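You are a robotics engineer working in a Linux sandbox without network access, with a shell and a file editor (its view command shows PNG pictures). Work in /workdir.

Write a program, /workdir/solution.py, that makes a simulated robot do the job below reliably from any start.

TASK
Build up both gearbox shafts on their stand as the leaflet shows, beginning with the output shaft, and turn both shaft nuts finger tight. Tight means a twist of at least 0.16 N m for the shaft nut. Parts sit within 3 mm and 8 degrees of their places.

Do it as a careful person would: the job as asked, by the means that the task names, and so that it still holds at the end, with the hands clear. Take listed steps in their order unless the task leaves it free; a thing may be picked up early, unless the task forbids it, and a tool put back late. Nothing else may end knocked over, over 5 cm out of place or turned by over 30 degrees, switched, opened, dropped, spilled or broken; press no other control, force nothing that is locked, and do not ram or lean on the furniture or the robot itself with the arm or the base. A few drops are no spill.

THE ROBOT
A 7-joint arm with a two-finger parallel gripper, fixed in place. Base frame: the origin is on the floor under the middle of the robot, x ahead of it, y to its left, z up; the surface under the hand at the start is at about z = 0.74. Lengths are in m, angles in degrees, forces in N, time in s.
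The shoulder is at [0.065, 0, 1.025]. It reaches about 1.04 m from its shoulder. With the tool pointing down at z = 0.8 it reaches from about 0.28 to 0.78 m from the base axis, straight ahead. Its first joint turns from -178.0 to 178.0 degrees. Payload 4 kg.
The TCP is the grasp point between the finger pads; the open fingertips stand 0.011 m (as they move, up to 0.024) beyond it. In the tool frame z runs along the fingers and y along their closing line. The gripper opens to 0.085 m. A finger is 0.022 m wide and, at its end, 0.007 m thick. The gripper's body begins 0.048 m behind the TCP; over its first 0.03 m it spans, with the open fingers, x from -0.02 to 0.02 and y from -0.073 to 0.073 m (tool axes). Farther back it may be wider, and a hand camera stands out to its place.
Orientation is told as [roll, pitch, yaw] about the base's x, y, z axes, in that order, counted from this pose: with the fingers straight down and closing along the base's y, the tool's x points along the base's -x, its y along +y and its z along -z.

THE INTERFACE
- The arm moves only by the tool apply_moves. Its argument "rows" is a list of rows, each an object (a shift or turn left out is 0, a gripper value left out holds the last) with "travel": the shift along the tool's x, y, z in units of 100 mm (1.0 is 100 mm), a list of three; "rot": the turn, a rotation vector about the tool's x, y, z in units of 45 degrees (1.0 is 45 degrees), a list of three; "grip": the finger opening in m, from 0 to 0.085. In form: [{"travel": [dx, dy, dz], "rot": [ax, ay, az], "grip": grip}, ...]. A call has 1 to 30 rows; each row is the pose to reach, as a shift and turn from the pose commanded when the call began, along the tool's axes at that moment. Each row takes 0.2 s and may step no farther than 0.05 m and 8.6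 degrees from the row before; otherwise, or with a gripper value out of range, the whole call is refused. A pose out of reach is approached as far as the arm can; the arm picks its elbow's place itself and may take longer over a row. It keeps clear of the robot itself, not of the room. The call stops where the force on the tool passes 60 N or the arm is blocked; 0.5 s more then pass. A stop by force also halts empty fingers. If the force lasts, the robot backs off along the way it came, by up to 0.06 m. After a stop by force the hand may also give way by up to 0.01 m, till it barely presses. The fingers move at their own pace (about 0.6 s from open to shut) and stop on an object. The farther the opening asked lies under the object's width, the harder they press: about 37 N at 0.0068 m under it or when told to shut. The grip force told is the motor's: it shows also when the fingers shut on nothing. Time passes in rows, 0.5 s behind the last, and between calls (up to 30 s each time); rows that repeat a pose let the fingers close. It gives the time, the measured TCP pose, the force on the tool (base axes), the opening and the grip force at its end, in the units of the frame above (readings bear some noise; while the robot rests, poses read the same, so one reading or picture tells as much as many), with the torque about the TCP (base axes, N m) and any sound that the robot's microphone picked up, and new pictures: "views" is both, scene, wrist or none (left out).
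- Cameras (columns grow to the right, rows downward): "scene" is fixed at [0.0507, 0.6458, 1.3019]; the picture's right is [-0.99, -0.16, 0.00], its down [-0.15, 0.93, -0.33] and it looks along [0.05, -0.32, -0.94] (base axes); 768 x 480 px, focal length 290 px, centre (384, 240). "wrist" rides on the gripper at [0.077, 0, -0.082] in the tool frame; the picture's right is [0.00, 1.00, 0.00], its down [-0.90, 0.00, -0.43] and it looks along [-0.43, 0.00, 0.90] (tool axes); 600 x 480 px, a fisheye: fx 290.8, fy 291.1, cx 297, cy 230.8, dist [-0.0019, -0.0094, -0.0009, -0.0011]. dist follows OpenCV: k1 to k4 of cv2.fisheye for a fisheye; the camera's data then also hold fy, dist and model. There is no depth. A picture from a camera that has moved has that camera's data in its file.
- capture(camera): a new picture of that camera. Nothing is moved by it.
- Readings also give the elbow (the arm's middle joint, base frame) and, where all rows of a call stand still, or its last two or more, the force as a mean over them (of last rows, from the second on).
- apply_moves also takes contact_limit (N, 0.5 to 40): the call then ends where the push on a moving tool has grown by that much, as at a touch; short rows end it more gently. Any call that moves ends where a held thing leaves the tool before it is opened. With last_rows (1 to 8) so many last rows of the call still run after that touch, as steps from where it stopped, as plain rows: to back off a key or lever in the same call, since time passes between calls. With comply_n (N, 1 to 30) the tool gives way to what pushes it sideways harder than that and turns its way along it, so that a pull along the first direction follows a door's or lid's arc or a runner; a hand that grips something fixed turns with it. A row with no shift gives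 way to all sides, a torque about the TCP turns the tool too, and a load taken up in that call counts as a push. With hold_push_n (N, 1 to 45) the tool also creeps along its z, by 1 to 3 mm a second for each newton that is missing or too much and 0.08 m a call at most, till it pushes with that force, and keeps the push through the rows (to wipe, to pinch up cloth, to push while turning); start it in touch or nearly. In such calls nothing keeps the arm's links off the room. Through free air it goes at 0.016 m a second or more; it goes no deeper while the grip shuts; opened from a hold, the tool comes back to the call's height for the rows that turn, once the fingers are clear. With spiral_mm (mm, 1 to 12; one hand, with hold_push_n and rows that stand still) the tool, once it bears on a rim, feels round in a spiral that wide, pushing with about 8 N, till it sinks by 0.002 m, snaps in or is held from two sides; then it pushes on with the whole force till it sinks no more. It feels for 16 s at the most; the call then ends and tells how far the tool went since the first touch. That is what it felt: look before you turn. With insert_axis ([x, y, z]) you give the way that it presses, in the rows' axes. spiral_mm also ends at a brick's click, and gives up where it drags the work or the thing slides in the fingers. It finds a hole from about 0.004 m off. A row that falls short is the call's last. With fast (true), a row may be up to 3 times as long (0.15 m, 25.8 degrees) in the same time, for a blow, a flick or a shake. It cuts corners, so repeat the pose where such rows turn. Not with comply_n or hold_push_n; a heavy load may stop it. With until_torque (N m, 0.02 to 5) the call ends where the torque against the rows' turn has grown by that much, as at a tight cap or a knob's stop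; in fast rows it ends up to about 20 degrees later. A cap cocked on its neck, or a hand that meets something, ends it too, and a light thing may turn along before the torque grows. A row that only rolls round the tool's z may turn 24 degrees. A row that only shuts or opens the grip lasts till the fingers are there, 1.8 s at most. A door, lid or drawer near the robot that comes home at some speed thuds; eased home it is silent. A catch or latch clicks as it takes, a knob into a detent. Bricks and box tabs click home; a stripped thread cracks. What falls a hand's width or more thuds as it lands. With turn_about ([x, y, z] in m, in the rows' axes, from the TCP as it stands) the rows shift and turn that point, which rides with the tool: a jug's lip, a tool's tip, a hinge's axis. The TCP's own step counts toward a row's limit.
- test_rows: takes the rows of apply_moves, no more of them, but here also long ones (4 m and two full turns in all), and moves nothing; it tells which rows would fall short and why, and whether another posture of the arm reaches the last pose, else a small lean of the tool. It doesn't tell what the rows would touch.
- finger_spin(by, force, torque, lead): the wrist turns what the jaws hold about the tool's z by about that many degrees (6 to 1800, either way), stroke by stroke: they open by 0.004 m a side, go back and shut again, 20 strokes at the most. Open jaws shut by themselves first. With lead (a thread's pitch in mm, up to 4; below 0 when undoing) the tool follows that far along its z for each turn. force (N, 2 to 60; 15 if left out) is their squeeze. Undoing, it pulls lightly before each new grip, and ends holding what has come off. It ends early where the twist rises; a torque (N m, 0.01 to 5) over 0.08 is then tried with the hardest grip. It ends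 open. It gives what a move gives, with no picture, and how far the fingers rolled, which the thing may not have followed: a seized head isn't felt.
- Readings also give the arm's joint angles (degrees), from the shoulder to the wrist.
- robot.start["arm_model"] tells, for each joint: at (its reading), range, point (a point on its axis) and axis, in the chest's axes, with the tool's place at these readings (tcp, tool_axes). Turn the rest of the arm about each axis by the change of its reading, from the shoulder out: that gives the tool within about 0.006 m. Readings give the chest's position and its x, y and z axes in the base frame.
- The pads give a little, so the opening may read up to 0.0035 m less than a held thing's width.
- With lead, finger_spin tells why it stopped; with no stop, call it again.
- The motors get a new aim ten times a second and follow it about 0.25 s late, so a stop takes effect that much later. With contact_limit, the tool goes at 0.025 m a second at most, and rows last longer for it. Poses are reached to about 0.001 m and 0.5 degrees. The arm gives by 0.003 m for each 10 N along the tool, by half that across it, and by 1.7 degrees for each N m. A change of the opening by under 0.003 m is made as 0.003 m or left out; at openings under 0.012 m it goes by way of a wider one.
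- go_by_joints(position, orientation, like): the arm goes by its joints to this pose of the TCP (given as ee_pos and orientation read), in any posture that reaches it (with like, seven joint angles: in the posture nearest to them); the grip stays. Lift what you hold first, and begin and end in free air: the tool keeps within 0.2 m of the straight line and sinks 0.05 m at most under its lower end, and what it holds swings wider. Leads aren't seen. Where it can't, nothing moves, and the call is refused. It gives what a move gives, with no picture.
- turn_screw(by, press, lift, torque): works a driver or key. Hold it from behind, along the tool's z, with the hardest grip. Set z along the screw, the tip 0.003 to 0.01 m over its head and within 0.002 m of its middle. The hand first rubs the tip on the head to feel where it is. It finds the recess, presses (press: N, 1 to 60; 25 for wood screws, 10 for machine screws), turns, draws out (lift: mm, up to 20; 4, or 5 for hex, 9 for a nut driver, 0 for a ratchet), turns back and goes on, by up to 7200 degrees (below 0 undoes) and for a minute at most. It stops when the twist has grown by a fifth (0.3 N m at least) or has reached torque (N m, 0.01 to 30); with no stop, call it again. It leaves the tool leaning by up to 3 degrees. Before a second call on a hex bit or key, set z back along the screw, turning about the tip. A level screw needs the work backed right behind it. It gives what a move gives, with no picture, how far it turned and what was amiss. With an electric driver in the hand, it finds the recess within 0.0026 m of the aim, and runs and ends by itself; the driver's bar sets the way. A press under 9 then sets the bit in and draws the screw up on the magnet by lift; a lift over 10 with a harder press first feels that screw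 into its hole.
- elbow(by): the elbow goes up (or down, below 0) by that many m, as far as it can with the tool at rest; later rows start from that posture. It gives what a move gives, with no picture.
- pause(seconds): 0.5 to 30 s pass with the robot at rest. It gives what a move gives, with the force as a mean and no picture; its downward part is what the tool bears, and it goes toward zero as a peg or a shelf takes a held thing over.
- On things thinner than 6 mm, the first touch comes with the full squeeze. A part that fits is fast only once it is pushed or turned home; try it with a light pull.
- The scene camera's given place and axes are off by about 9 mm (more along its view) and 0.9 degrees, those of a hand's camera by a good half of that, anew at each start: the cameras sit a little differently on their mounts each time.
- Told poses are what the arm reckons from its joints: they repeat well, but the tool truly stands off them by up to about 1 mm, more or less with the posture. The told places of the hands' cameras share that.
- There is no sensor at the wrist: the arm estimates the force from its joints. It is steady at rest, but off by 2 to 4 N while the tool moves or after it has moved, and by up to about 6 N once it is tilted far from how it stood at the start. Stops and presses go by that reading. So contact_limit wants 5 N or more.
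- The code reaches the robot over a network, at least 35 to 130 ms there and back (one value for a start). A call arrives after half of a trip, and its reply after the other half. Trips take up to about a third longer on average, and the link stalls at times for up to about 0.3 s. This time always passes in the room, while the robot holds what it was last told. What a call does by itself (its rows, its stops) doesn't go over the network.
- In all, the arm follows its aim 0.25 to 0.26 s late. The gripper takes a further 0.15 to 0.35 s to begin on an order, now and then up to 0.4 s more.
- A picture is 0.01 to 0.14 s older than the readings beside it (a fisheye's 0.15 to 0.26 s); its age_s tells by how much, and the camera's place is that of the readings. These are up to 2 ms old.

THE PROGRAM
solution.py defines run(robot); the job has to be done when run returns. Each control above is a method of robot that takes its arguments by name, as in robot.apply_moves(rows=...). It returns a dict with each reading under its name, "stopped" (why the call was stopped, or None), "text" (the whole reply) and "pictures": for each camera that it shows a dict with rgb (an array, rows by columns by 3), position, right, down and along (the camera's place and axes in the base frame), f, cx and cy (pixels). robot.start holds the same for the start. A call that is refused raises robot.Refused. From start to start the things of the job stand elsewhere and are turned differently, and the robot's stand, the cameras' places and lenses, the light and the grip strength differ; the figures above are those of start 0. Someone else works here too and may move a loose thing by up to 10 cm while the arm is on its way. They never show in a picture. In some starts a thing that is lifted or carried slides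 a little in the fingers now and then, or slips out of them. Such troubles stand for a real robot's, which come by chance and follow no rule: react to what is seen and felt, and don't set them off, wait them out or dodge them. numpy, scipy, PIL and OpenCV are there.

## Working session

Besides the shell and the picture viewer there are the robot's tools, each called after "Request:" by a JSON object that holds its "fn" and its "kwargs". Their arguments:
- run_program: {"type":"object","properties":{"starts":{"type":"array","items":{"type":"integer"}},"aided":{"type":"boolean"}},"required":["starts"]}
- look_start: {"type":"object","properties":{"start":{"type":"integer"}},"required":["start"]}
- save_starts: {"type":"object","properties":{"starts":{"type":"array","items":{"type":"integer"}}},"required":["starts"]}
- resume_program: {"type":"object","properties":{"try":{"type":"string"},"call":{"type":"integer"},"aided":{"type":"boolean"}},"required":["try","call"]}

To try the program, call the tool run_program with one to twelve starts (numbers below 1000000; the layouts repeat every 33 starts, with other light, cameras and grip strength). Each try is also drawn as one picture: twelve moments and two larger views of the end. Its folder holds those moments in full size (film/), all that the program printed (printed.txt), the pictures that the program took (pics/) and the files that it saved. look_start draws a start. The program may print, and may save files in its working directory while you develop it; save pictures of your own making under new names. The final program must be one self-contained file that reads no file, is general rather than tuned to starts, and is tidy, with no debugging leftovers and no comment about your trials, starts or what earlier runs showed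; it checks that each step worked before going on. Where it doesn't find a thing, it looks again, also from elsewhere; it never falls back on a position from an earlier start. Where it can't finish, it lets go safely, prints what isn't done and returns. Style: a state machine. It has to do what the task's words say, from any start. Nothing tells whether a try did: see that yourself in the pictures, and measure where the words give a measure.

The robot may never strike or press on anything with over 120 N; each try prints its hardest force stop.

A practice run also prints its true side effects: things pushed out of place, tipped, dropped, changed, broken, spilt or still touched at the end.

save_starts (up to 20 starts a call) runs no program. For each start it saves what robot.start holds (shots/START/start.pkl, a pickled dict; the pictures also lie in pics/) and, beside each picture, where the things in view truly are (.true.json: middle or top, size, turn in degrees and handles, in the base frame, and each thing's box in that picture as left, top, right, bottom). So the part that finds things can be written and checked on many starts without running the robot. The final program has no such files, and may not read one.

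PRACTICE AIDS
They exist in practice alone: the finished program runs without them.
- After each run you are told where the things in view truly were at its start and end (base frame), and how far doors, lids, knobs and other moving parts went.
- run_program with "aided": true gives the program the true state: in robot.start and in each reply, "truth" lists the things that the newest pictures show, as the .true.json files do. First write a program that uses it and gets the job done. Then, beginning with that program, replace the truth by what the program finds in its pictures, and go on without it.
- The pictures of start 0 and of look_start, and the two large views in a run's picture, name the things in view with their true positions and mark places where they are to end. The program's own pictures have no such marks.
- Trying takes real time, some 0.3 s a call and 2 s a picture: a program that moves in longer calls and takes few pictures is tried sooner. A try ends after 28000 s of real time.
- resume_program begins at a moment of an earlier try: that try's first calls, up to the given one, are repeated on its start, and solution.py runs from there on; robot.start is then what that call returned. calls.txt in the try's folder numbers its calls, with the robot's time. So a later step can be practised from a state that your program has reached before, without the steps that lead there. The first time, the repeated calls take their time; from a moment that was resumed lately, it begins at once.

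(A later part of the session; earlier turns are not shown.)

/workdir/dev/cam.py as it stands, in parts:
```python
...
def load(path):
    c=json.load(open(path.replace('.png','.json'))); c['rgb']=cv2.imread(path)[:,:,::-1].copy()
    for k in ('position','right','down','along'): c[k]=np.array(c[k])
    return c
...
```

```bash
cd /workdir; cat src/20_geometry.py src/30_camera.py src/35_shapes.py src/50_arm.py
```

```text
# ---------------------------------------------------------------- geometry

UP = np.array([0.0, 0.0, 1.0])
TOOL_DOWN = np.diag([-1.0, 1.0, -1.0])


def unit(vector):
    return vector / (np.linalg.norm(vector, axis=-1, keepdims=True) + 1e-12)


def turn(axis, degrees):
    return Rotation.from_rotvec(unit(np.asarray(axis, float)) * degrees, degrees=True).as_matrix()


def angle_between(a, b):
    return np.degrees(np.arccos(np.clip(unit(a) @ unit(b), -1, 1)))


def swing(a, b):
    """The shortest rotation that takes direction a to direction b."""
    axis = np.cross(a, b)
    if np.linalg.norm(axis) < 1e-9:
        axis = np.cross(a, [1.0, 0.1, 0.0])
    return turn(axis, angle_between(a, b))


def wrap(degrees):
    return (degrees + 180) % 360 - 180


def bearing_of(vector):
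    return np.degrees(np.arctan2(vector[1], vector[0]))


class Pose:
    """A place and three axes (the columns of rot)."""

    def __init__(self, pos=(0, 0, 0), rot=np.eye(3)):
        self.pos = np.array(pos, float)
        self.rot = np.array(rot, float)

    @property
    def axis(self):
        return self.rot[:, 2]

    def __matmul__(self, other):
        return Pose(self.pos + self.rot @ other.pos, self.rot @ other.rot)

    def inverse(self):
        return Pose(-self.pos @ self.rot, self.rot.T)

    def to_world(self, points):
        return np.asarray(points) @ self.rot.T + self.pos

    def to_local(self, points):
        return (np.asarray(points) - self.pos) @ self.rot

    def shifted(self, shift):
        return Pose(self.pos + shift, self.rot)

    def nudged(self, step):
        """Shifted by step[:3] (m) and turned by step[3:] (rad), both along its own axes."""
        return self @ Pose(step[:3], cv2.Rodrigues(np.asarray(step[3:], float))[0])

    def gap_to(self, other):
        """Distance (m) and angle (degrees) to another pose."""
        cosine = (np.trace(self.rot.T @ other.rot) - 1) / 2
        return np.linalg.norm(other.pos - self.pos), np.degrees(np.arccos(np.clip(cosine, -1, 1)))


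# ---------------------------------------------------------------- pictures

def fingertip_reach(opening):
    """How far the fingertips stand beyond the TCP at an opening."""
    return np.sqrt(0.0571**2 - (0.0376 - (MAX_OPENING - opening) / 2) ** 2) - 0.032


def box_corners(x, y, z):
    return np.array(list(itertools.product(x, y, z)))


class View:
    """A picture with its camera; mount corrects the camera's told place."""

    def __init__(self, picture, mount=Pose()):
        self.lens = {key: value for key, value in picture.items() if key != "rgb"}
        axes = np.stack([picture["right"], picture["down"], picture["along"]], 1)
        self.told = Pose(picture["position"], Rotation.from_matrix(axes).as_matrix())
        self.pose = self.told @ mount
        self.rgb = cv2.GaussianBlur(np.asarray(picture["rgb"], np.uint8), (0, 0), 0.6)
        self.clear = np.zeros(self.rgb.shape[:2], np.uint8)
        self.clear[4:-4, 4:-4] = 1
        if "dist" in self.lens:
            rows, columns = np.indices(self.clear.shape)
            self.clear[np.hypot(columns - self.lens["cx"], rows - self.lens["cy"]) > 288] = 0
        self.white = np.full(3, 128.0)
        self.vividness = 1.0

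    def project(self, points):
        lens = self.lens
        x, y, z = np.moveaxis(self.pose.to_local(points), -1, 0)
        if "dist" in lens:
            radius = np.hypot(x, y) + 1e-9
            angle = np.minimum(np.arctan2(radius, z), 1.5)
            square, (k1, k2, k3, k4) = angle * angle, lens["dist"]
            scale = angle * (1 + square * (k1 + square * (k2 + square * (k3 + square * k4)))) / radius
        else:
            scale = 1 / np.maximum(z, 1e-3)
        return np.stack([lens["cx"] + lens["f"] * x * scale,
                         lens["cy"] + lens.get("fy", lens["f"]) * y * scale], -1).astype(np.float32)

    def sample(self, image, points):
        pixels = self.project(points)
        if pixels.size == 0:
            return np.zeros(pixels.shape[:-1] + image.shape[2:], np.float32)
        values = cv2.remap(image, pixels.reshape(len(pixels), -1, 2), None, cv2.INTER_LINEAR)
        return values.reshape(pixels.shape[:-1] + image.shape[2:]).astype(np.float32)

    def shows(self, points):
        return self.sample(self.clear, points) > 0.5

    def hide(self, points):
        """Marks the part of the picture that a convex body covers."""
        cv2.fillConvexPoly(self.clear, cv2.convexHull(np.round(self.project(points)).astype(np.int32)), 0)

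    def hide_hand(self, tool, opening):
        pad, tip = opening / 2, fingertip_reach(opening)
        for side in (-1, 1):
            finger = box_corners((-0.0125, 0.0125), (pad - 0.001, pad + 0.016), (tip - 0.04, tip + 0.002))
            knuckle = box_corners((-0.022, 0.022), (pad, pad + 0.034), (tip - 0.05, tip - 0.034))
            root = box_corners((-0.022, 0.022), (0.004, 0.075), (-0.09, -0.07))
            palm = box_corners((-0.022, 0.022), (0, 0.04), (-0.08, -0.045))
            for body in (finger, np.vstack([knuckle, root]), palm):
                self.hide(tool.to_world(body * [1, side, 1]))

    def find_edges(self, points, tangents, tints, reach):
        """Looks across each model edge for the picture's edge, up to reach pixels away.

        A tint is the change of colour that is expected across the edge, or zero for any change.
        Gives the directions across (pixels per m), the offsets (pixels) and the edges' clarity (0 to 1).
        """
        sight = points - self.pose.pos
        pixel = np.linalg.norm(sight, axis=1, keepdims=True) / self.lens["f"]
        across = unit(np.cross(sight, tangents))
        offsets = np.arange(-reach - 2, reach + 3.0)
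        probes = (points[:, None, None] + (across * pixel)[:, None, None] * offsets[:, None, None]
                  + (tangents * pixel)[:, None, None] * np.array([[-0.8], [0.8]]))
        colours = self.sample(self.rgb, probes).mean(2)
        change = (colours[:, 2:] - colours[:, :-2]) / 2
        slope = np.where(tints.any(1)[:, None], np.maximum((change * tints[:, None]).sum(2), 0),
                         np.linalg.norm(change, axis=2))
        before, peak, after, offsets = slope[:, :-2], slope[:, 1:-1], slope[:, 2:], offsets[2:-2]
        height = peak * ((peak >= before) & (peak >= after))
        clarity = height / (height + 2 + 0.03 * colours[:, 2:-2].mean(2))
        best = np.arange(len(points)), (clarity**2 * np.exp(-(offsets / reach) ** 2 / 2)).argmax(1)
        fine = (before[best] - after[best]) / (before[best] - 2 * peak[best] + after[best] - 1e-6) / 2
        return across / pixel, offsets[best[1]] + np.clip(fine, -0.5, 0.5), clarity[best] ** 2


def robust_solve(slopes, offsets, weights, reach, damping):
    """The step that best explains the offsets, with strays weighed down."""
    step = np.zeros(slopes.shape[1])
    for spread in (reach, reach / 2, reach / 4, reach / 4):
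        weighed = slopes * (weights / (1 + ((offsets - slopes @ step) / spread) ** 2))[:, None]
        step = np.linalg.solve(weighed.T @ slopes + np.diag(damping), weighed.T @ offsets)
    return step


# ---------------------------------------------------------------- the parts' shapes

TINTS = {"red": (0.8, -0.45, -0.35), "green": (-0.7, 0.7, 0.0), "orange": (0.7, 0.0, -0.7),
         "yellow": (0.35, 0.45, -0.8), "blue": (-0.7, 0.0, 0.7)}


class Shape:
    """A part that is round (or six-sided) about its z, with its middle at the origin.

    The outline goes from the top of the bore outward and round, as corners of
    (radius in mm, height in mm, paint of the face that follows, how plain an edge the corner makes).
    The band is where the jaws take it: (width, lowest height, highest height) in mm.
    """

    def __init__(self, name, outline, band, either_way_up=False, hexagonal=False):
        self.name, self.either_way_up, self.hexagonal = name, either_way_up, hexagonal
        corners = np.array([corner[:2] for corner in outline]) / 1000
        self.bore, (self.radius, self.height) = corners[:, 0].min(), corners.max(0)
        self.corners = corners - [0, self.height / 2]
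        self.paints = [corner[2] for corner in outline]
        self.width = band[0] / 1000
        self.band = np.array(band[1:]) / 1000 - self.height / 2
        if hexagonal:
            self.radius /= np.cos(np.pi / 6)
        self.section = np.zeros((200, 200), np.uint8)
        cv2.fillPoly(self.section, [np.round(self.corners * 4000 + [0, 100]).astype(np.int32)], 1)
        self.section = cv2.erode(self.section, np.ones((3, 3)))
        self.make_faces()
        self.make_edges([corner[3] for corner in outline])

    def ring(self, radius, height, count):
        """Points round the axis with their outward directions."""
        angles = (np.arange(count) + 0.5) * 2 * np.pi / count
        facing = np.round(angles * 3 / np.pi) * np.pi / 3 if self.hexagonal and radius > 1.1 * self.bore else angles
        radii = radius / np.cos(angles - facing)
        return (np.stack([radii * np.cos(angles), radii * np.sin(angles), 0 * angles + height], 1),
                np.stack([np.cos(facing), np.sin(facing), 0 * angles], 1))

    def make_faces(self):
        rings = []
        for a, b, paint in zip(self.corners, np.roll(self.corners, -1, 0), self.paints):
            length, (run, rise) = np.linalg.norm(b - a), unit(b - a)
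            count = int(np.ceil(length / 0.006))
            for share in (np.arange(count) + 0.5) / count:
                radius, height = a + (b - a) * share
                points, outward = self.ring(radius, height, 24)
                area = 2 * np.pi * radius / 24 * length / count
                rings.append((points, (UP * run - outward * rise) * area, [PAINTS.index(paint)] * 24))
        self.faces = [np.concatenate(column) for column in zip(*rings)]

    def make_edges(self, weights):
        lines = []
        for i, (radius, height) in enumerate(self.corners):
            if weights[i]:
                points, outward = self.ring(radius, height, 36)
                tint = np.subtract(TINTS.get(self.paints[i], (0, 0, 0)), TINTS.get(self.paints[i - 1], (0, 0, 0)))
                lines.append((points, np.cross(UP, outward), outward, np.tile(tint, (36, 1)), np.full(36, weights[i])))
        if self.hexagonal:
            for angle, height in itertools.product(range(30, 360, 60), np.linspace(-0.3, 0.3, 4) * self.height):
                outward = turn(UP, angle)[:, 0]
                lines.append(([outward * self.radius + UP * height], [UP], [outward], [np.zeros(3)], [1.0]))
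        self.edges = [np.concatenate(column) for column in zip(*lines)]

    def unhidden(self, points, eye):
        """Which of its own points the part leaves in sight of the eye."""
        steps = np.array([0.001, 0.002, 0.004, 0.0065, 0.009, 0.012, 0.015, 0.018, 0.022, 0.026, 0.03, 0.035, 0.04])
        x, y, z = np.moveaxis(points[:, None] + unit(eye - points)[:, None] * steps[:, None], -1, 0)
        radius = np.hypot(x, y)
        if self.hexagonal:
            flat = np.maximum(abs(x), abs(x) / 2 + abs(y) * np.sqrt(0.75))
            radius = np.where(flat > self.bore + 0.001, flat, radius)
        rows, columns = np.clip(z * 4000 + 100.5, 0, 199), np.minimum(radius * 4000 + 0.5, 199)
        return ~self.section[rows.astype(int), columns.astype(int)].any(1)

    def faces_seen(self, eye):
        """Points on the faces that the eye sees, their seen areas and their paints."""
        points, normals, paints = self.faces
        areas = (normals * unit(eye - points)).sum(1)
        keep = np.flatnonzero(areas > 0)
        keep = keep[self.unhidden(points[keep], eye)]
        return points[keep], areas[keep], paints[keep]

    def edges_seen(self, eye):
        """Points on the edges that the eye sees, with tangents, tints and weights."""
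        lines = [self.edges]
        distance = np.hypot(*eye[:2])
        if not self.hexagonal and distance > 2 * self.radius:
            low, high = self.band
            heights = np.arange(low + 0.002, high, 0.003)[:, None]
            for side in (-1, 1):
                outward = turn(UP, bearing_of(eye) + side * np.degrees(np.arccos(self.width / 2 / distance)))[:, 0]
                lines.append((outward * self.width / 2 + UP * heights, UP + 0 * heights, outward + 0 * heights,
                              0 * UP * heights, np.full(len(heights), 0.1 if "teeth" in self.paints else 1.0)))
        points, tangents, outward, tints, weights = (np.concatenate(column) for column in zip(*lines))
        tints = tints * np.sign((np.cross(points - eye, tangents) * outward).sum(1, keepdims=True))
        keep = self.unhidden(points, eye)
        return points[keep], tangents[keep], tints[keep], weights[keep]

    def depth_below(self, pose):
        """How far the part reaches below its middle."""
        radii = self.corners[:, 0] * (1.07 if self.hexagonal else 1)
        return (radii * np.hypot(*pose.axis[:2]) - self.corners[:, 1] * pose.axis[2]).max()


# ---------------------------------------------------------------- the arm

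SHOULDER = np.array([0.06, 0.0, 1.025])
UPPER_ARM, FOREARM, WRIST_TO_TCP = 0.421, 0.314, 0.31
CAMERA_ON_TOOL = np.array([0.077, 0.0, -0.082])
TRAVEL_Z = TABLE_Z + 0.235


def tool_pose(pos, direction, roll):
    """The tool at pos, pointing along direction; at roll 0 its camera faces the robot."""
    yaw = bearing_of(pos - SHOULDER) + 180 + roll
    return Pose(pos, swing(-UP, direction) @ turn(UP, yaw) @ TOOL_DOWN)


def roll_of(pose):
    upright = swing(pose.axis, -UP) @ pose.rot
    return wrap(bearing_of(upright[:, 0]) - bearing_of(pose.pos - SHOULDER))


def posture(pose):
    """Shoulder-to-wrist distance and the joint angles that reach a pose with the elbow up."""
    wrist = pose.pos - WRIST_TO_TCP * pose.axis - SHOULDER
    span = np.linalg.norm(wrist)
    out = unit(wrist * [1, 1, 0])
    side = np.array([-out[1], out[0], 0.0])
    elbow = np.arccos(np.clip((span**2 - UPPER_ARM**2 - FOREARM**2) / (2 * UPPER_ARM * FOREARM), -1, 1))
    lift = np.arccos(wrist[2] / span) - np.arctan2(FOREARM * np.sin(elbow), UPPER_ARM + FOREARM * np.cos(elbow))
    forearm = out * np.sin(lift + elbow) + UP * np.cos(lift + elbow)
    hinge = unit(np.cross(forearm, pose.axis))
    twist = np.arctan2(np.cross(hinge, side) @ forearm, hinge @ side)
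    bend = np.arccos(np.clip(forearm @ pose.axis, -1, 1))
    roll = np.arctan2(hinge @ pose.rot[:, 0], -hinge @ pose.rot[:, 1])
    return span, np.degrees([np.arctan2(out[1], out[0]), lift, 0, elbow, twist, bend, roll])


def in_reach(pose):
    span, joints = posture(pose)
    return 0.262 < span < 0.722 and joints[5] < 108 and abs(joints[4]) < 150 and abs(joints[6]) < 155


def blend(start, goal, share):
    """A pose between two others, turning the way round that the wrist allows."""
    pos = start.pos + (goal.pos - start.pos) * share
    direction = unit(start.axis + (goal.axis - start.axis) * share)
    first, last = roll_of(start), roll_of(goal)
    if abs(wrap(last - first)) < 30:
        last = first + wrap(last - first)
    return tool_pose(pos, direction, first + (last - first) * share)


class Arm:
    """The robot's controls in terms of poses in the base frame."""

    def __init__(self, robot):
        self.robot = robot
        self.note(robot.start)

    def note(self, reply):
        self.reply = reply
        rot = Rotation.from_euler("xyz", reply["orientation"], degrees=True).as_matrix()
        self.pose = Pose(reply["ee_pos"], rot @ TOOL_DOWN)
        self.opening = reply["grip_width"]
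        self.joints = np.array(reply["joint angles"])
        return reply

    def move(self, *goals, step=0.04, grip=None, **options):
        """Goes through the goals in rows of at most step; tells whether it got to the last."""
        path, last = [], self.pose
        for goal in goals:
            count = max(1, int(np.ceil(last.gap_to(goal)[0] / step)))
            while True:
                leg = [blend(last, goal, i / count) for i in range(count + 1)]
                if max(a.gap_to(b)[1] for a, b in zip(leg, leg[1:])) < 7.5:
                    break
                count += 1 + count // 8
            path += leg[1:]
            last = goal
        origin = self.pose
        for first in range(0, len(path), 30):
            rows = []
            for pose in path[first:first + 30]:
                change = origin.inverse() @ pose
                rot = Rotation.from_matrix(change.rot).as_rotvec(degrees=True)
                rows.append({"travel": (change.pos * 10).tolist(), "rot": (rot / 45).tolist()})
                if grip is not None:
                    rows[-1]["grip"] = float(grip)
            self.note(self.robot.apply_moves(rows=rows, **options))
            origin = path[first + len(rows) - 1]
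            distance, angle = self.pose.gap_to(origin)
            if self.reply["stopped"] or distance > 0.01 or angle > 3:
                return False
        return True

    def grip(self, opening):
        opening = float(np.clip(opening, 0, MAX_OPENING))
        self.note(self.robot.apply_moves(rows=[{"grip": opening}] * 2))

    def go_by_joints(self, pose):
        """Goes to a pose in free air, with the elbow up."""
        angles = Rotation.from_matrix(pose.rot @ TOOL_DOWN).as_euler("xyz", degrees=True)
        try:
            self.note(self.robot.go_by_joints(position=pose.pos.tolist(), orientation=angles.tolist(),
                                              like=posture(pose)[1].tolist()))
        except self.robot.Refused:
            return False
        return self.pose.gap_to(pose)[0] < 0.01
```

```bash
cd /workdir; cat dev/head.py dev/rough.py dev/t2.py dev/v0.py dev/geom.py
```

```text
import cv2, json, pickle
import numpy as np
from scipy.spatial.transform import Rotation
TABLE_Z=0.74; MAX_OPENING=0.085
import sys,glob,pickle,json; sys.path.insert(0,'/workdir/dev')
from cam import *
def rough(pics):
    res=0.01; g=np.arange(-1.1,1.1,res); X,Y=np.meshgrid(g,g); P=np.stack([X,Y,X*0+0.757],-1)
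    blue=np.zeros(X.shape,np.float32);brown=blue.copy();cnt=blue.copy()
    for c in pics:
        uv=proj(c,P).astype(np.float32); H,W=c['rgb'].shape[:2]
        ok=(((P-c['position'])@c['along'])>0.05)&(uv[...,0]>0)&(uv[...,0]<W-1)&(uv[...,1]>0)&(uv[...,1]<H-1)
        im=cv2.remap(cv2.GaussianBlur(c['rgb'],(0,0),1),uv[...,0],uv[...,1],cv2.INTER_LINEAR).astype(np.float32)
        ok&=im.max(-1)>35
        L=np.log(im+8); rb=L[...,0]-L[...,2]; gm=L[...,1]-(L[...,0]+L[...,2])/2
        blue+=ok*np.clip((-rb-0.3)/0.2,0,1); brown+=ok*np.clip((rb-0.15)/0.15,0,1)*(abs(gm)<0.15); cnt+=ok
    blue/=np.maximum(cnt,1);brown/=np.maximum(cnt,1)
    k=np.arange(-50,51)*res; U,V=np.meshgrid(k,k); best=(-9,)
    reach=(np.hypot(X,Y)<0.85)&(np.hypot(X,Y)>0.25)
    for yaw in range(0,360,4):
        c_,s_=np.cos(np.radians(yaw)),np.sin(np.radians(yaw)); u=U*c_+V*s_; v=-U*s_+V*c_
        pl=(abs(u)<0.115)&(abs(v)<0.06); bd=(abs(u)<0.425)&(abs(v+0.03)<0.152)&~pl; out=(abs(u)<0.465)&(abs(v+0.03)<0.19)&~bd&~pl
        s=cv2.filter2D(blue,-1,(pl/pl.sum()-bd/bd.sum()).astype(np.float32))+cv2.filter2D(brown,-1,(bd/bd.sum()-out/out.sum()).astype(np.float32))
        s[~reach]=-9; i=np.unravel_index(s.argmax(),s.shape)
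        if s[i]>best[0]: best=(s[i],X[i],Y[i],yaw)
    return best
if __name__=='__main__':
    ims=[];out={}
    for s in range(33):
        d=pickle.load(open(f'/workdir/shots/{s}/start.pkl','rb')); pics=d['pictures']
        sc,x,y,yaw=rough(pics.values()); out[s]=(x,y,yaw)
        T=json.load(open(f'/workdir/shots/{s}/pics/000_scene.true.json'))['things']
        c_,s_=np.cos(np.radians(yaw)),np.sin(np.radians(yaw))
        P=np.array([t['centre'] for t in T]); r=np.hypot(P[:,0]-0.06,P[:,1]); u=(P[:,0]-x)*c_+(P[:,1]-y)*s_; v=-(P[:,0]-x)*s_+(P[:,1]-y)*c_
        print(s,'%.2f %.2f %.2f'%(sc,x,y),yaw,'stand r %.2f'%np.hypot(x-.06,y),'u %.2f %.2f v %.2f %.2f'%(u.min(),u.max(),v.min(),v.max()),'rmin %.2f'%r.min(),[(T[i]['name'].split()[0],round(r[i],2),T[i]['tilt']) for i in np.argsort(-r) if r[i]>0.76])
        U,V=np.meshgrid(np.arange(-.55,.55,.0025),np.arange(.33,-.27,-.0025))
        uv=proj(pics['scene'],np.stack([x+U*c_-V*s_,y+U*s_+V*c_,U*0+.755],-1)).astype(np.float32)
        ims.append(cv2.remap(pics['scene']['rgb'],uv[...,0],uv[...,1],cv2.INTER_LINEAR))
    json.dump(out,open('/workdir/dev/rough.json','w'))
    ims=ims[:32]
    cv2.imwrite('/workdir/pics/m.png',np.vstack([np.hstack(ims[i:i+4]) for i in range(0,32,4)])[:,:,::-1])

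def vantage(target, eye, camera_side, slant=14):
    for pull in np.arange(0, 0.4, 0.01):
        place = eye - unit((eye - SHOULDER) * [1, 1, 0]) * pull
        sight = unit(target - place)
        y = unit(np.cross(sight, camera_side))
        rot = np.stack([np.cross(y, sight), y, sight], 1) @ turn([0, 1, 0], slant)
        pose = Pose(place - rot @ CAMERA_ON_TOOL, rot)
        if in_reach(pose): return pose
def run(robot):
    key=tuple(robot.start['ee_pos'])
    x,y,yaw=min(ROUGH,key=lambda r:np.linalg.norm(np.array(r[0])-key))[1]
    st=Pose([x,y,0.752],turn(UP,yaw)); a=Arm(robot)
    a.move(a.pose.shifted([0,0,max(0,1.08-a.pose.pos[2])]))
    p=tool_pose(SHOULDER+unit((st.pos-SHOULDER)*[1,1,0])*0.42+[0,0,0.055],-UP,0)
    assert a.go_by_joints(p)
    plan=[((0,0,0.09),(0.06,0,0.32),(1,0,0),14),((0,0,0.09),(-0.06,0,0.32),(-1,0,0),14)]
    plan+=[((u*1.1,v*1.3,0),(u,v,0.33),(0,1,0),14) for u,v in [(-.3,-.1),(-.3,.07),(0,.07),(.3,.07),(.3,-.1),(0,-.12)]]
    out=[]
    for t,e,s,sl in plan:
        p=vantage(st.to_world(t),st.to_world(e),st.rot@s,sl)
        if p is None: print('no pose');continue
        ok=a.move(p); robot.pause(seconds=0.5)
        d=robot.capture(camera='wrist'); out.append(d['pictures']['wrist'])
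        if not ok: print("short",a.joints)
    pickle.dump(out,open('survey.pkl','wb'))
exec(open('/workdir/dev/head.py').read()); exec(open('/workdir/src/20_geometry.py').read())
class View:
    def __init__(self, picture, mount=Pose()):
        self.lens = {k: v for k, v in picture.items() if k != "rgb"}
        axes = np.stack([picture["right"], picture["down"], picture["along"]], 1)
        self.told = Pose(picture["position"], Rotation.from_matrix(axes).as_matrix())
        self.pose = self.told @ mount
        self.rgb = picture["rgb"]
        self.smooth = cv2.GaussianBlur(self.rgb.astype(np.float32),(0,0),0.6)
    def project(self, points):
        x, y, z = np.moveaxis(self.pose.to_local(points), -1, 0)
        lens = self.lens
        radius = np.hypot(x, y) + 1e-9
        angle = np.arctan2(radius, z)
        scale = angle * np.polyval([*lens["dist"][::-1], 1], angle**2) / radius
        return np.stack([lens["cx"] + lens["f"] * x * scale, lens["cy"] + lens["fy"] * y * scale], -1).astype(np.float32)
    def sample(self, image, points):
        uv=self.project(points)
        return cv2.remap(image, uv.reshape(len(uv),-1,2), None, cv2.INTER_LINEAR).reshape(*uv.shape[:-1],-1)
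    def ok(self,points):
        uv=self.project(points); l=self.pose.to_local(points)
        ax=np.degrees(np.arctan2(abs(l[:,0]),l[:,2])); ay=np.degrees(np.arctan2(l[:,1],l[:,2]))
        return (uv[:,1]>6)&(np.hypot(uv[:,0]-300,uv[:,1]-240)<285)&((ay<5)|((ax<14)&(ay<30)))
def search(view,P,T,reach,colour=None,toward=None):
    sight=P-view.pose.pos; dist=np.linalg.norm(sight,axis=1); m=unit(np.cross(sight,T))
    px=dist/view.lens['f']; s=np.arange(-reach-1,reach+1.01,0.5 if reach<6 else 1); ds=s[1]-s[0]
    pts=P[:,None,None]+px[:,None,None,None]*(m[:,None,None]*s[:,None,None]+T[:,None,None]*np.array([-1.5,0,1.5])[:,None])
    prof=view.sample(view.smooth,pts).mean(2); g=(prof[:,2:]-prof[:,:-2])/(2*ds)
    if colour is None: g=np.linalg.norm(g,axis=-1)
    else: g=np.maximum((g@colour)*np.sign((m*toward).sum(1))[:,None],0)
    s=s[2:-2]; c=g[:,1:-1]; pk=(c>=g[:,2:])&(c>=g[:,:-2])
    k=(c*pk*np.exp(-0.5*(s/reach*1.3)**2)).argmax(1); i=np.arange(len(k))
    a,b,c_=g[i,k],g[i,k+1],g[i,k+2]; off=s[k]+ds*np.clip(0.5*(a-c_)/(a-2*b+c_-1e-6),-.5,.5)
    return m,px,off,b*pk[i,k]
def rect(hu,hv,z,v0=0,cut=0.012,step=0.006):
    P=[];T=[];N=[]
    for sg in (-1,1):
        for u in np.arange(-hu+cut,hu-cut,step): P.append((u,v0+sg*hv,z));T.append((1,0,0));N.append((0,sg,0))
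        for v in np.arange(-hv+cut,hv-cut,step): P.append((sg*hu,v0+v,z));T.append((0,1,0));N.append((sg,0,0))
    return np.array(P,float),np.array(T,float),np.array(N,float)
def circ(u,r,z,n=36):
    a=np.arange(n)*2*np.pi/n; N=np.stack([np.cos(a),np.sin(a),0*a],1)
    return N*r+[u,0,z],np.cross(UP,N),N
G=dict(pu=.115,pv=.06,pz=.012,bu=.42,bv=.155,bo=-.03,s=.0675,cr=.023,cz=.018,sr=.0125,tr=.0095,t0=.160,t1=.150,bz=0)
def stand_edges(g,eye):
    E={}
    E['plate']=rect(.115,.06,0); E['plate']=(E['plate'][0]*[g['pu']/.115,g['pv']/.06,1]+[0,0,g['pz']],)+E['plate'][1:]
    b=rect(.42,.155,0,0,0.02,0.015); E['board']=(b[0]*[g['bu']/.42,g['bv']/.155,1]+[0,g['bo'],g['bz']],)+b[1:]
    for k,sg in enumerate((-1,1)):
        u=sg*g['s']; E['collar%d'%k]=circ(u,g['cr'],g['cz']); E['tip%d'%k]=circ(u,g['tr'],g['t%d'%k],24)
        d=(eye-[u,0,0])*[1,1,0]; D=np.linalg.norm(d); d/=D; c=min(g['sr']/D,1); sd=np.cross(UP,d)
        N=np.array([d*c+sd*np.sqrt(1-c*c)*q for q in (-1,1) for z in range(16)]); Z=np.tile(np.linspace(.03,.13,16),2)
        E['shaft%d'%k]=(N*g['sr']+[u,0,0]+Z[:,None]*UP,N*0+UP,N)
    return E
def measure(v,st,g,reach,only=None):
    eye=st.to_local(v.pose.pos); out={}
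    for name,(P,T,N) in stand_edges(g,eye).items():
        if only and name not in only: continue
        W=st.to_world(P); ok=v.ok(W)
        if not name.startswith('shaft') and reach<6: ok&=(unit(eye-P)*N).sum(1)<0.03
        if name.startswith('shaft'): ok&=np.linalg.norm((eye-P)[:,:2],axis=1)>0.05
        if not name.startswith(('shaft','tip')):
            for sg in (-1,1):
                t=np.linspace(0,1,30)[:,None,None]*((0.16-P[:,2])/(eye[2]-P[:,2]))[:,None]; Q=P+(eye-P)*t
                ok&=(np.hypot(Q[...,0]-sg*g['s'],Q[...,1])>0.015).all(0)
        if not ok.any(): continue
        col=np.array([-.7,0,.7]) if name=='plate' else None
        m,px,off,b=search(v,W[ok],T[ok]@st.rot.T,reach,col,-N[ok]@st.rot.T)
        out[name]=(ok,W[ok],m,px,off,b)
    return out
def calibrate(views,st,g,mount=Pose(),sched=(25,25,12,6,4,3,3,2,2)):
    for reach in sched:
        A=[];r=[];w=[]
        for v in views:
            v.pose=v.told@mount
            for name,(ok,W,m,px,off,b) in measure(v,st,g,reach,['plate'] if reach>6 else None).items():
                J=np.hstack([(m@st.rot)[:,:2],np.cross(W-st.pos,m)[:,2:],-m@v.pose.rot,-np.cross(W-v.pose.pos,m)@v.pose.rot])/px[:,None]
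                A.append(J);r.append(off);w.append(b**2/(b**2+36))
        A=np.vstack(A);r=np.hstack(r);w0=np.hstack(w); x=np.zeros(9)
        for sc in (reach,reach/2,reach/4,max(reach/8,.4),max(reach/8,.4)):
            w=w0/(1+((r-A@x)/sc)**2); x=np.linalg.solve(A.T@(A*w[:,None])+np.diag([1e3,1e3,10]+[1e5]*3+[3e4]*3),A.T@(w*r))
        st=st.nudged([x[0],x[1],0,0,0,x[2]]); mount=mount.nudged(x[3:])
    for v in views: v.pose=v.told@mount
    return st,mount,np.median(abs(r-A@x))
if __name__=='__main__':
    import glob
    rough=json.load(open('/workdir/dev/rough.json')); S={}
    for f in sorted(glob.glob('/workdir/data/survey_*.pkl')):
        s=int(f.split('_')[-1][:-4]); x,y,yaw=rough[str(s)]
        views=[View(p) for p in pickle.load(open(f,'rb'))]
        S[s]=[views,*calibrate(views,Pose([x,y,.752],turn(UP,yaw)),G)]
    keys=[k for k in G if k!='bz']
    for it in range(7):
        n=len(keys); H=np.zeros((n,n));gv=np.zeros(n)
        for s,(views,st,mount,_) in S.items():
            A=[];r=[];w=[]
            for v in views:
                eye=st.to_local(v.pose.pos); E0=stand_edges(G,eye); Ek=[stand_edges({**G,k:G[k]+1e-4},eye) for k in keys]
                for name,(ok,W,m,px,off,b) in measure(v,st,G,5 if it<3 else 2).items():
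                    Jg=np.stack([(((e[name][0]-E0[name][0])[ok]/1e-4)@st.rot.T*m).sum(1) for e in Ek],1)
                    A.append(np.hstack([Jg,(m@st.rot)[:,:2],np.cross(W-st.pos,m)[:,2:],-m@v.pose.rot,-np.cross(W-v.pose.pos,m)@v.pose.rot])/px[:,None]); r.append(off); w.append(b**2/(b**2+36)/(1+(off/(2 if it<3 else .7))**2))
            A=np.vstack(A);r=np.hstack(r);w=np.hstack(w); M=A.T@(A*w[:,None]); b=A.T@(w*r); K=M[:n,n:]@np.linalg.inv(M[n:,n:])
            H+=M[:n,:n]-K@M[n:,:n]; gv+=b[:n]-K@b[n:]
        d=np.linalg.solve(H,gv)
        for k,x in zip(keys,d): G[k]+=x
        for s in S: S[s][1:]=calibrate(S[s][0],S[s][1],G,S[s][2],(4,3,2,2))
    print({k:round(float(v)*1000,2) for k,v in G.items()})
    for s,(views,st,mount,e) in S.items():
        print(s,st.pos.round(4),round(bearing_of(st.rot[:,0]),2),(mount.pos*1000).round(1),Rotation.from_matrix(mount.rot).as_rotvec(degrees=True).round(2),round(e,2))
    pickle.dump({s:(x[1].pos,x[1].rot,x[2].pos,x[2].rot) for s,x in S.items()},open('/workdir/data/calib.pkl','wb'))
import itertools,glob,sys
exec(open('/workdir/dev/head.py').read())
PAINTS=['red','green','orange','yellow','blue','brass','zinc','black','steel','teeth','bore','flank']
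for f in ('20_geometry','30_camera','35_shapes'): exec(open(f'/workdir/src/{f}.py').read())
def pin(c,r): return [(13,18,'steel',.3),(r-7.6,18,c,1),(r-4.6,18,'teeth',1),(r-1.5,18,'teeth',0),(r-1.5,0,'steel',0),(13,0,'bore',0)]
O={'ball bearing':[(13,15,'steel',.3),(16.5,15,'red',1),(21.5,15,'steel',1),(26,15,'flank',.5),(26,0,'steel',.3),(13,0,'bore',0)],
'needle bush':[(12.7,36,'brass',1),(15.8,36,'brass',1),(15.8,0,'brass',1),(12.7,0,'bore',0)],
'green ringed gear':[(16.2,36,'steel',.3),(20,36,'flank',.1),(20,31,'steel',0),(25,31,'teeth',.01),(25,18,'steel',0),(29,18,'green',1),(37,18,'teeth',1),(40.5,18,'teeth',0),(40.5,0,'steel',0),(16.2,0,'bore',0)],
'orange ringed gear':[(16.2,36,'steel',.3),(21,36,'flank',.3),(21,26,'steel',0),(25,26,'orange',1),(32,26,'teeth',1),(35.5,26,'teeth',0),(35.5,8,'steel',0),(20,8,'flank',0),(20,0,'steel',0),(16.2,0,'bore',0)],
'baulk ring':[(20.5,9,'brass',1),(26.5,9,'brass',1),(27,0,'brass',.5),(20.5,0,'brass',.5)],
'synchro hub':[(12.8,24,'steel',1),(20,24,'flank',1),(20,20,'black',0),(30,20,'black',1),(30,4,'black',1),(20,4,'flank',0),(20,0,'steel',0),(12.8,0,'bore',0)],
'spacer sleeve':[(12.8,16,'black',1),(17,16,'black',1),(17,0,'black',1),(12.8,0,'black',.5)],
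'yellow ringed pinion':pin('yellow',22.5),'red ringed pinion':pin('red',26),'blue ringed pinion':pin('blue',29.5)}
B={'ball bearing':(52,0,15),'needle bush':(31.6,0,36),'green ringed gear':(52,18,31),'orange ringed gear':(42,26,36),'baulk ring':(56,0,9),'synchro hub':(60,4,20),'spacer sleeve':(34,0,16),'yellow ringed pinion':(45,0,18),'red ringed pinion':(52,0,18),'blue ringed pinion':(59,0,18)}
SH={k:Shape(k,O[k],B[k]) for k in O}
CAL=pickle.load(open('/workdir/data/calib.pkl','rb'))
def load_views(s):
    st=Pose(*CAL[s][:2]); mount=Pose(*CAL[s][2:]); d=pickle.load(open(f'/workdir/shots/{s}/start.pkl','rb'))
    t0=Pose(d['ee_pos'],Rotation.from_euler('xyz',d['orientation'],degrees=True).as_matrix()@TOOL_DOWN); c2t=View(d['pictures']['wrist']).told.inverse()@t0
    V=[View(p,mount) for p in pickle.load(open(f'/workdir/data/survey_{s}.pkl','rb'))]
    for v in V: v.hide_hand(v.told@c2t,0.085)
    return st,V
def truth(s,st):
    out=[]
    for t in json.load(open(f'/workdir/shots/{s}/pics/000_scene.true.json'))['things']:
        u,v,_=st.to_local(t['centre']); v+=.03
        d=np.array([np.sign(u),0,0]) if abs(u)-.419>abs(v)-.159 else np.array([0,np.sign(v),0])
        out.append((t['name'],Pose(t['centre'],turn(np.cross(UP,st.rot@d),t['tilt'])),t['tilt']))
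    return out
def rows(sh,pose,views,reach):
    A=[];r=[];w=[];L=[];M=[]
    for v in views:
        P,T,ti,we=sh.edges_seen(pose.to_local(v.pose.pos)); ok=v.shows(pose.to_world(P)); P=P[ok]
        m,off,cl=v.find_edges(pose.to_world(P),T[ok]@pose.rot.T,ti[ok],reach); m=m@pose.rot
        A.append(np.hstack([m,np.cross(P,m)]));r.append(off);w.append(cl*we[ok]);L.append(P)
    return np.vstack(A),np.hstack(r),np.hstack(w),np.vstack(L)
if __name__=='__main__':
    items=[]
    for s in CAL:
        st,V=load_views(s)
        for v in V:
            for u in(-.068,.068): v.hide(st.to_world(box_corners((u-.014,u+.014),(-.014,.014),(.02,.165))))
        for n,p,t in truth(s,st):
            if t==0:
                p.pos[2]=.752+SH[n].height/2
                vs=[v for v in V if v.shows(p.to_world(SH[n].faces[0])).mean()>.8 and angle_between(v.pose.pos-p.pos,UP)<55]
                items.append([n,p,vs,p.pos.copy()])
    for it in range(8):
        for n in O:
            sh=SH[n]; K=len(O[n]); H=np.eye(2*K)*3e5; g=np.zeros(2*K)
            for I in items:
                if I[0]!=n or not I[2]: continue
                for reach in (3,2):
                    A,r,w,P=rows(sh,I[1],I[2],reach); x=robust_solve(A,r,w,reach,[1,1,1e14,1e12,1e12,1e12]); I[1]=I[1].nudged(x)
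                r=r-A@x; w=w/(1+(r/.8)**2); rz=np.stack([np.hypot(P[:,0],P[:,1]),P[:,2]],1); J=np.zeros((len(r),2*K))
                for k in range(K):
                    on=np.linalg.norm(rz-sh.corners[k],axis=1)<1e-6; J[on,2*k]=(A[on,:2]*unit(P[on,:2])).sum(1); J[on,2*k+1]=A[on,2]
                H+=J.T@(J*w[:,None]); g+=J.T@(w*r)
            d=np.linalg.solve(H,g).reshape(-1,2)*1.5
            sh.corners=sh.corners+d; sh.make_edges([c[3] for c in O[n]])
            if it==7:
                e=np.array([I[1].pos-I[3] for I in items if I[0]==n])[:,:2]*1000
                print(n,len(e),'err',np.abs(e).mean().round(2),np.abs(e).max().round(2),[(o[:2],tuple(((c+[0,sh.height/2])*1000).round(1).tolist())) for c,o in zip(sh.corners,O[n]) if o[3]])
```

View /workdir/start0/pics/000_scene.png

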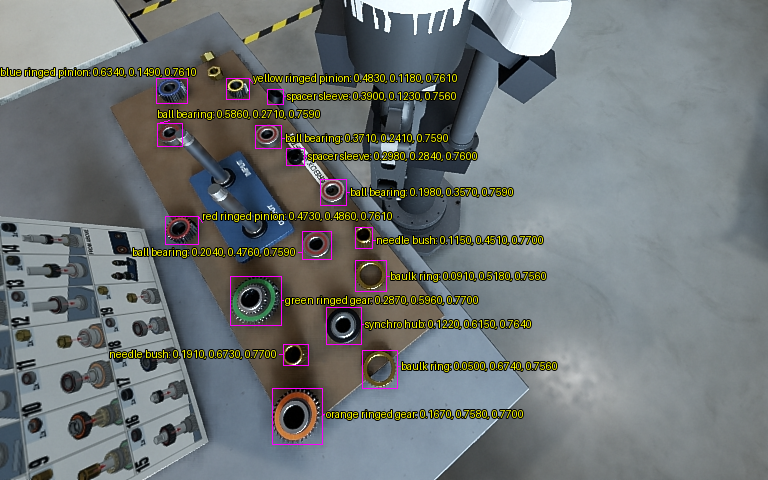

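```bash
cd /workdir; python -c "
import pickle,cv2,numpy as np
for s in (1,13):
    d=pickle.load(open(f'data/survey_{s}.pkl','rb'))
    ims=[p['rgb'] for p in d]
    cv2.imwrite(f'pics/sv{s}.png',np.vstack([np.hstack(ims[i:i+3]) for i in (2,5)])[:,:,::-1])
"; ls runs; cat dev/xlib.py | head -40
```

```text
002_start1
004_start0
005_start0
006_start0
007_start0
008_start4
009_start0
009_start6
010_start1
010_start13
010_start17
010_start21
010_start30
010_start31
010_start4
010_start9
import numpy as np, json, os, time
from scipy.spatial.transform import Rotation as Rot
R0 = np.diag([-1.0, 1.0, -1.0])
def R_of(o): return Rot.from_euler('xyz', o, degrees=True).as_matrix() @ R0
def o_of(R): return Rot.from_matrix(R @ R0).as_euler('xyz', degrees=True)
def Rz(a): return Rot.from_euler('z', a, degrees=True).as_matrix()
def Ry(a): return Rot.from_euler('y', a, degrees=True).as_matrix()
def Rx(a): return Rot.from_euler('x', a, degrees=True).as_matrix()
def down(yaw, tilt=0): return Rz(yaw) @ Ry(-tilt) @ R0
class Arm:
    def __init__(s, robot):
        s.r = robot; s.take(robot.start); s.g = s.last['grip_width']; s.g=min(s.g,0.085)
    def take(s, d):
        s.last = d; s.p = np.array(d['ee_pos']); s.R = R_of(d['orientation']); return d
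    def rows_to(s, p, R, step=0.04, astep=7.5, n=None, grip=None):
        dp = s.R.T @ (np.array(p) - s.p); rv = Rot.from_matrix(s.R.T @ R).as_rotvec(degrees=True)
        n = n or max(1, int(np.ceil(max(np.linalg.norm(dp)/step, np.linalg.norm(rv)/astep))))
        rows=[]
        for i in range(1, n+1):
            row={'travel': (dp*i/n*10).tolist(), 'rot': (rv*i/n/45).tolist()}
            if grip is not None: row['grip']=grip
            rows.append(row)
        return rows
    def move(s, p, R=None, step=0.04, astep=7.5, grip=None, **kw):
        R = s.R if R is None else R
        while True:
            rows = s.rows_to(p, R, step, astep, grip=grip)
            d = s.take(s.r.apply_moves(rows=rows[:30], **kw))
            if len(rows) <= 30 or d['stopped']: return d
    def grip(s, g, n=1):
        return s.take(s.r.apply_moves(rows=[{'grip': g}]*n))
    def cap(s, cam='wrist'):
        return s.r.capture(camera=cam)
```

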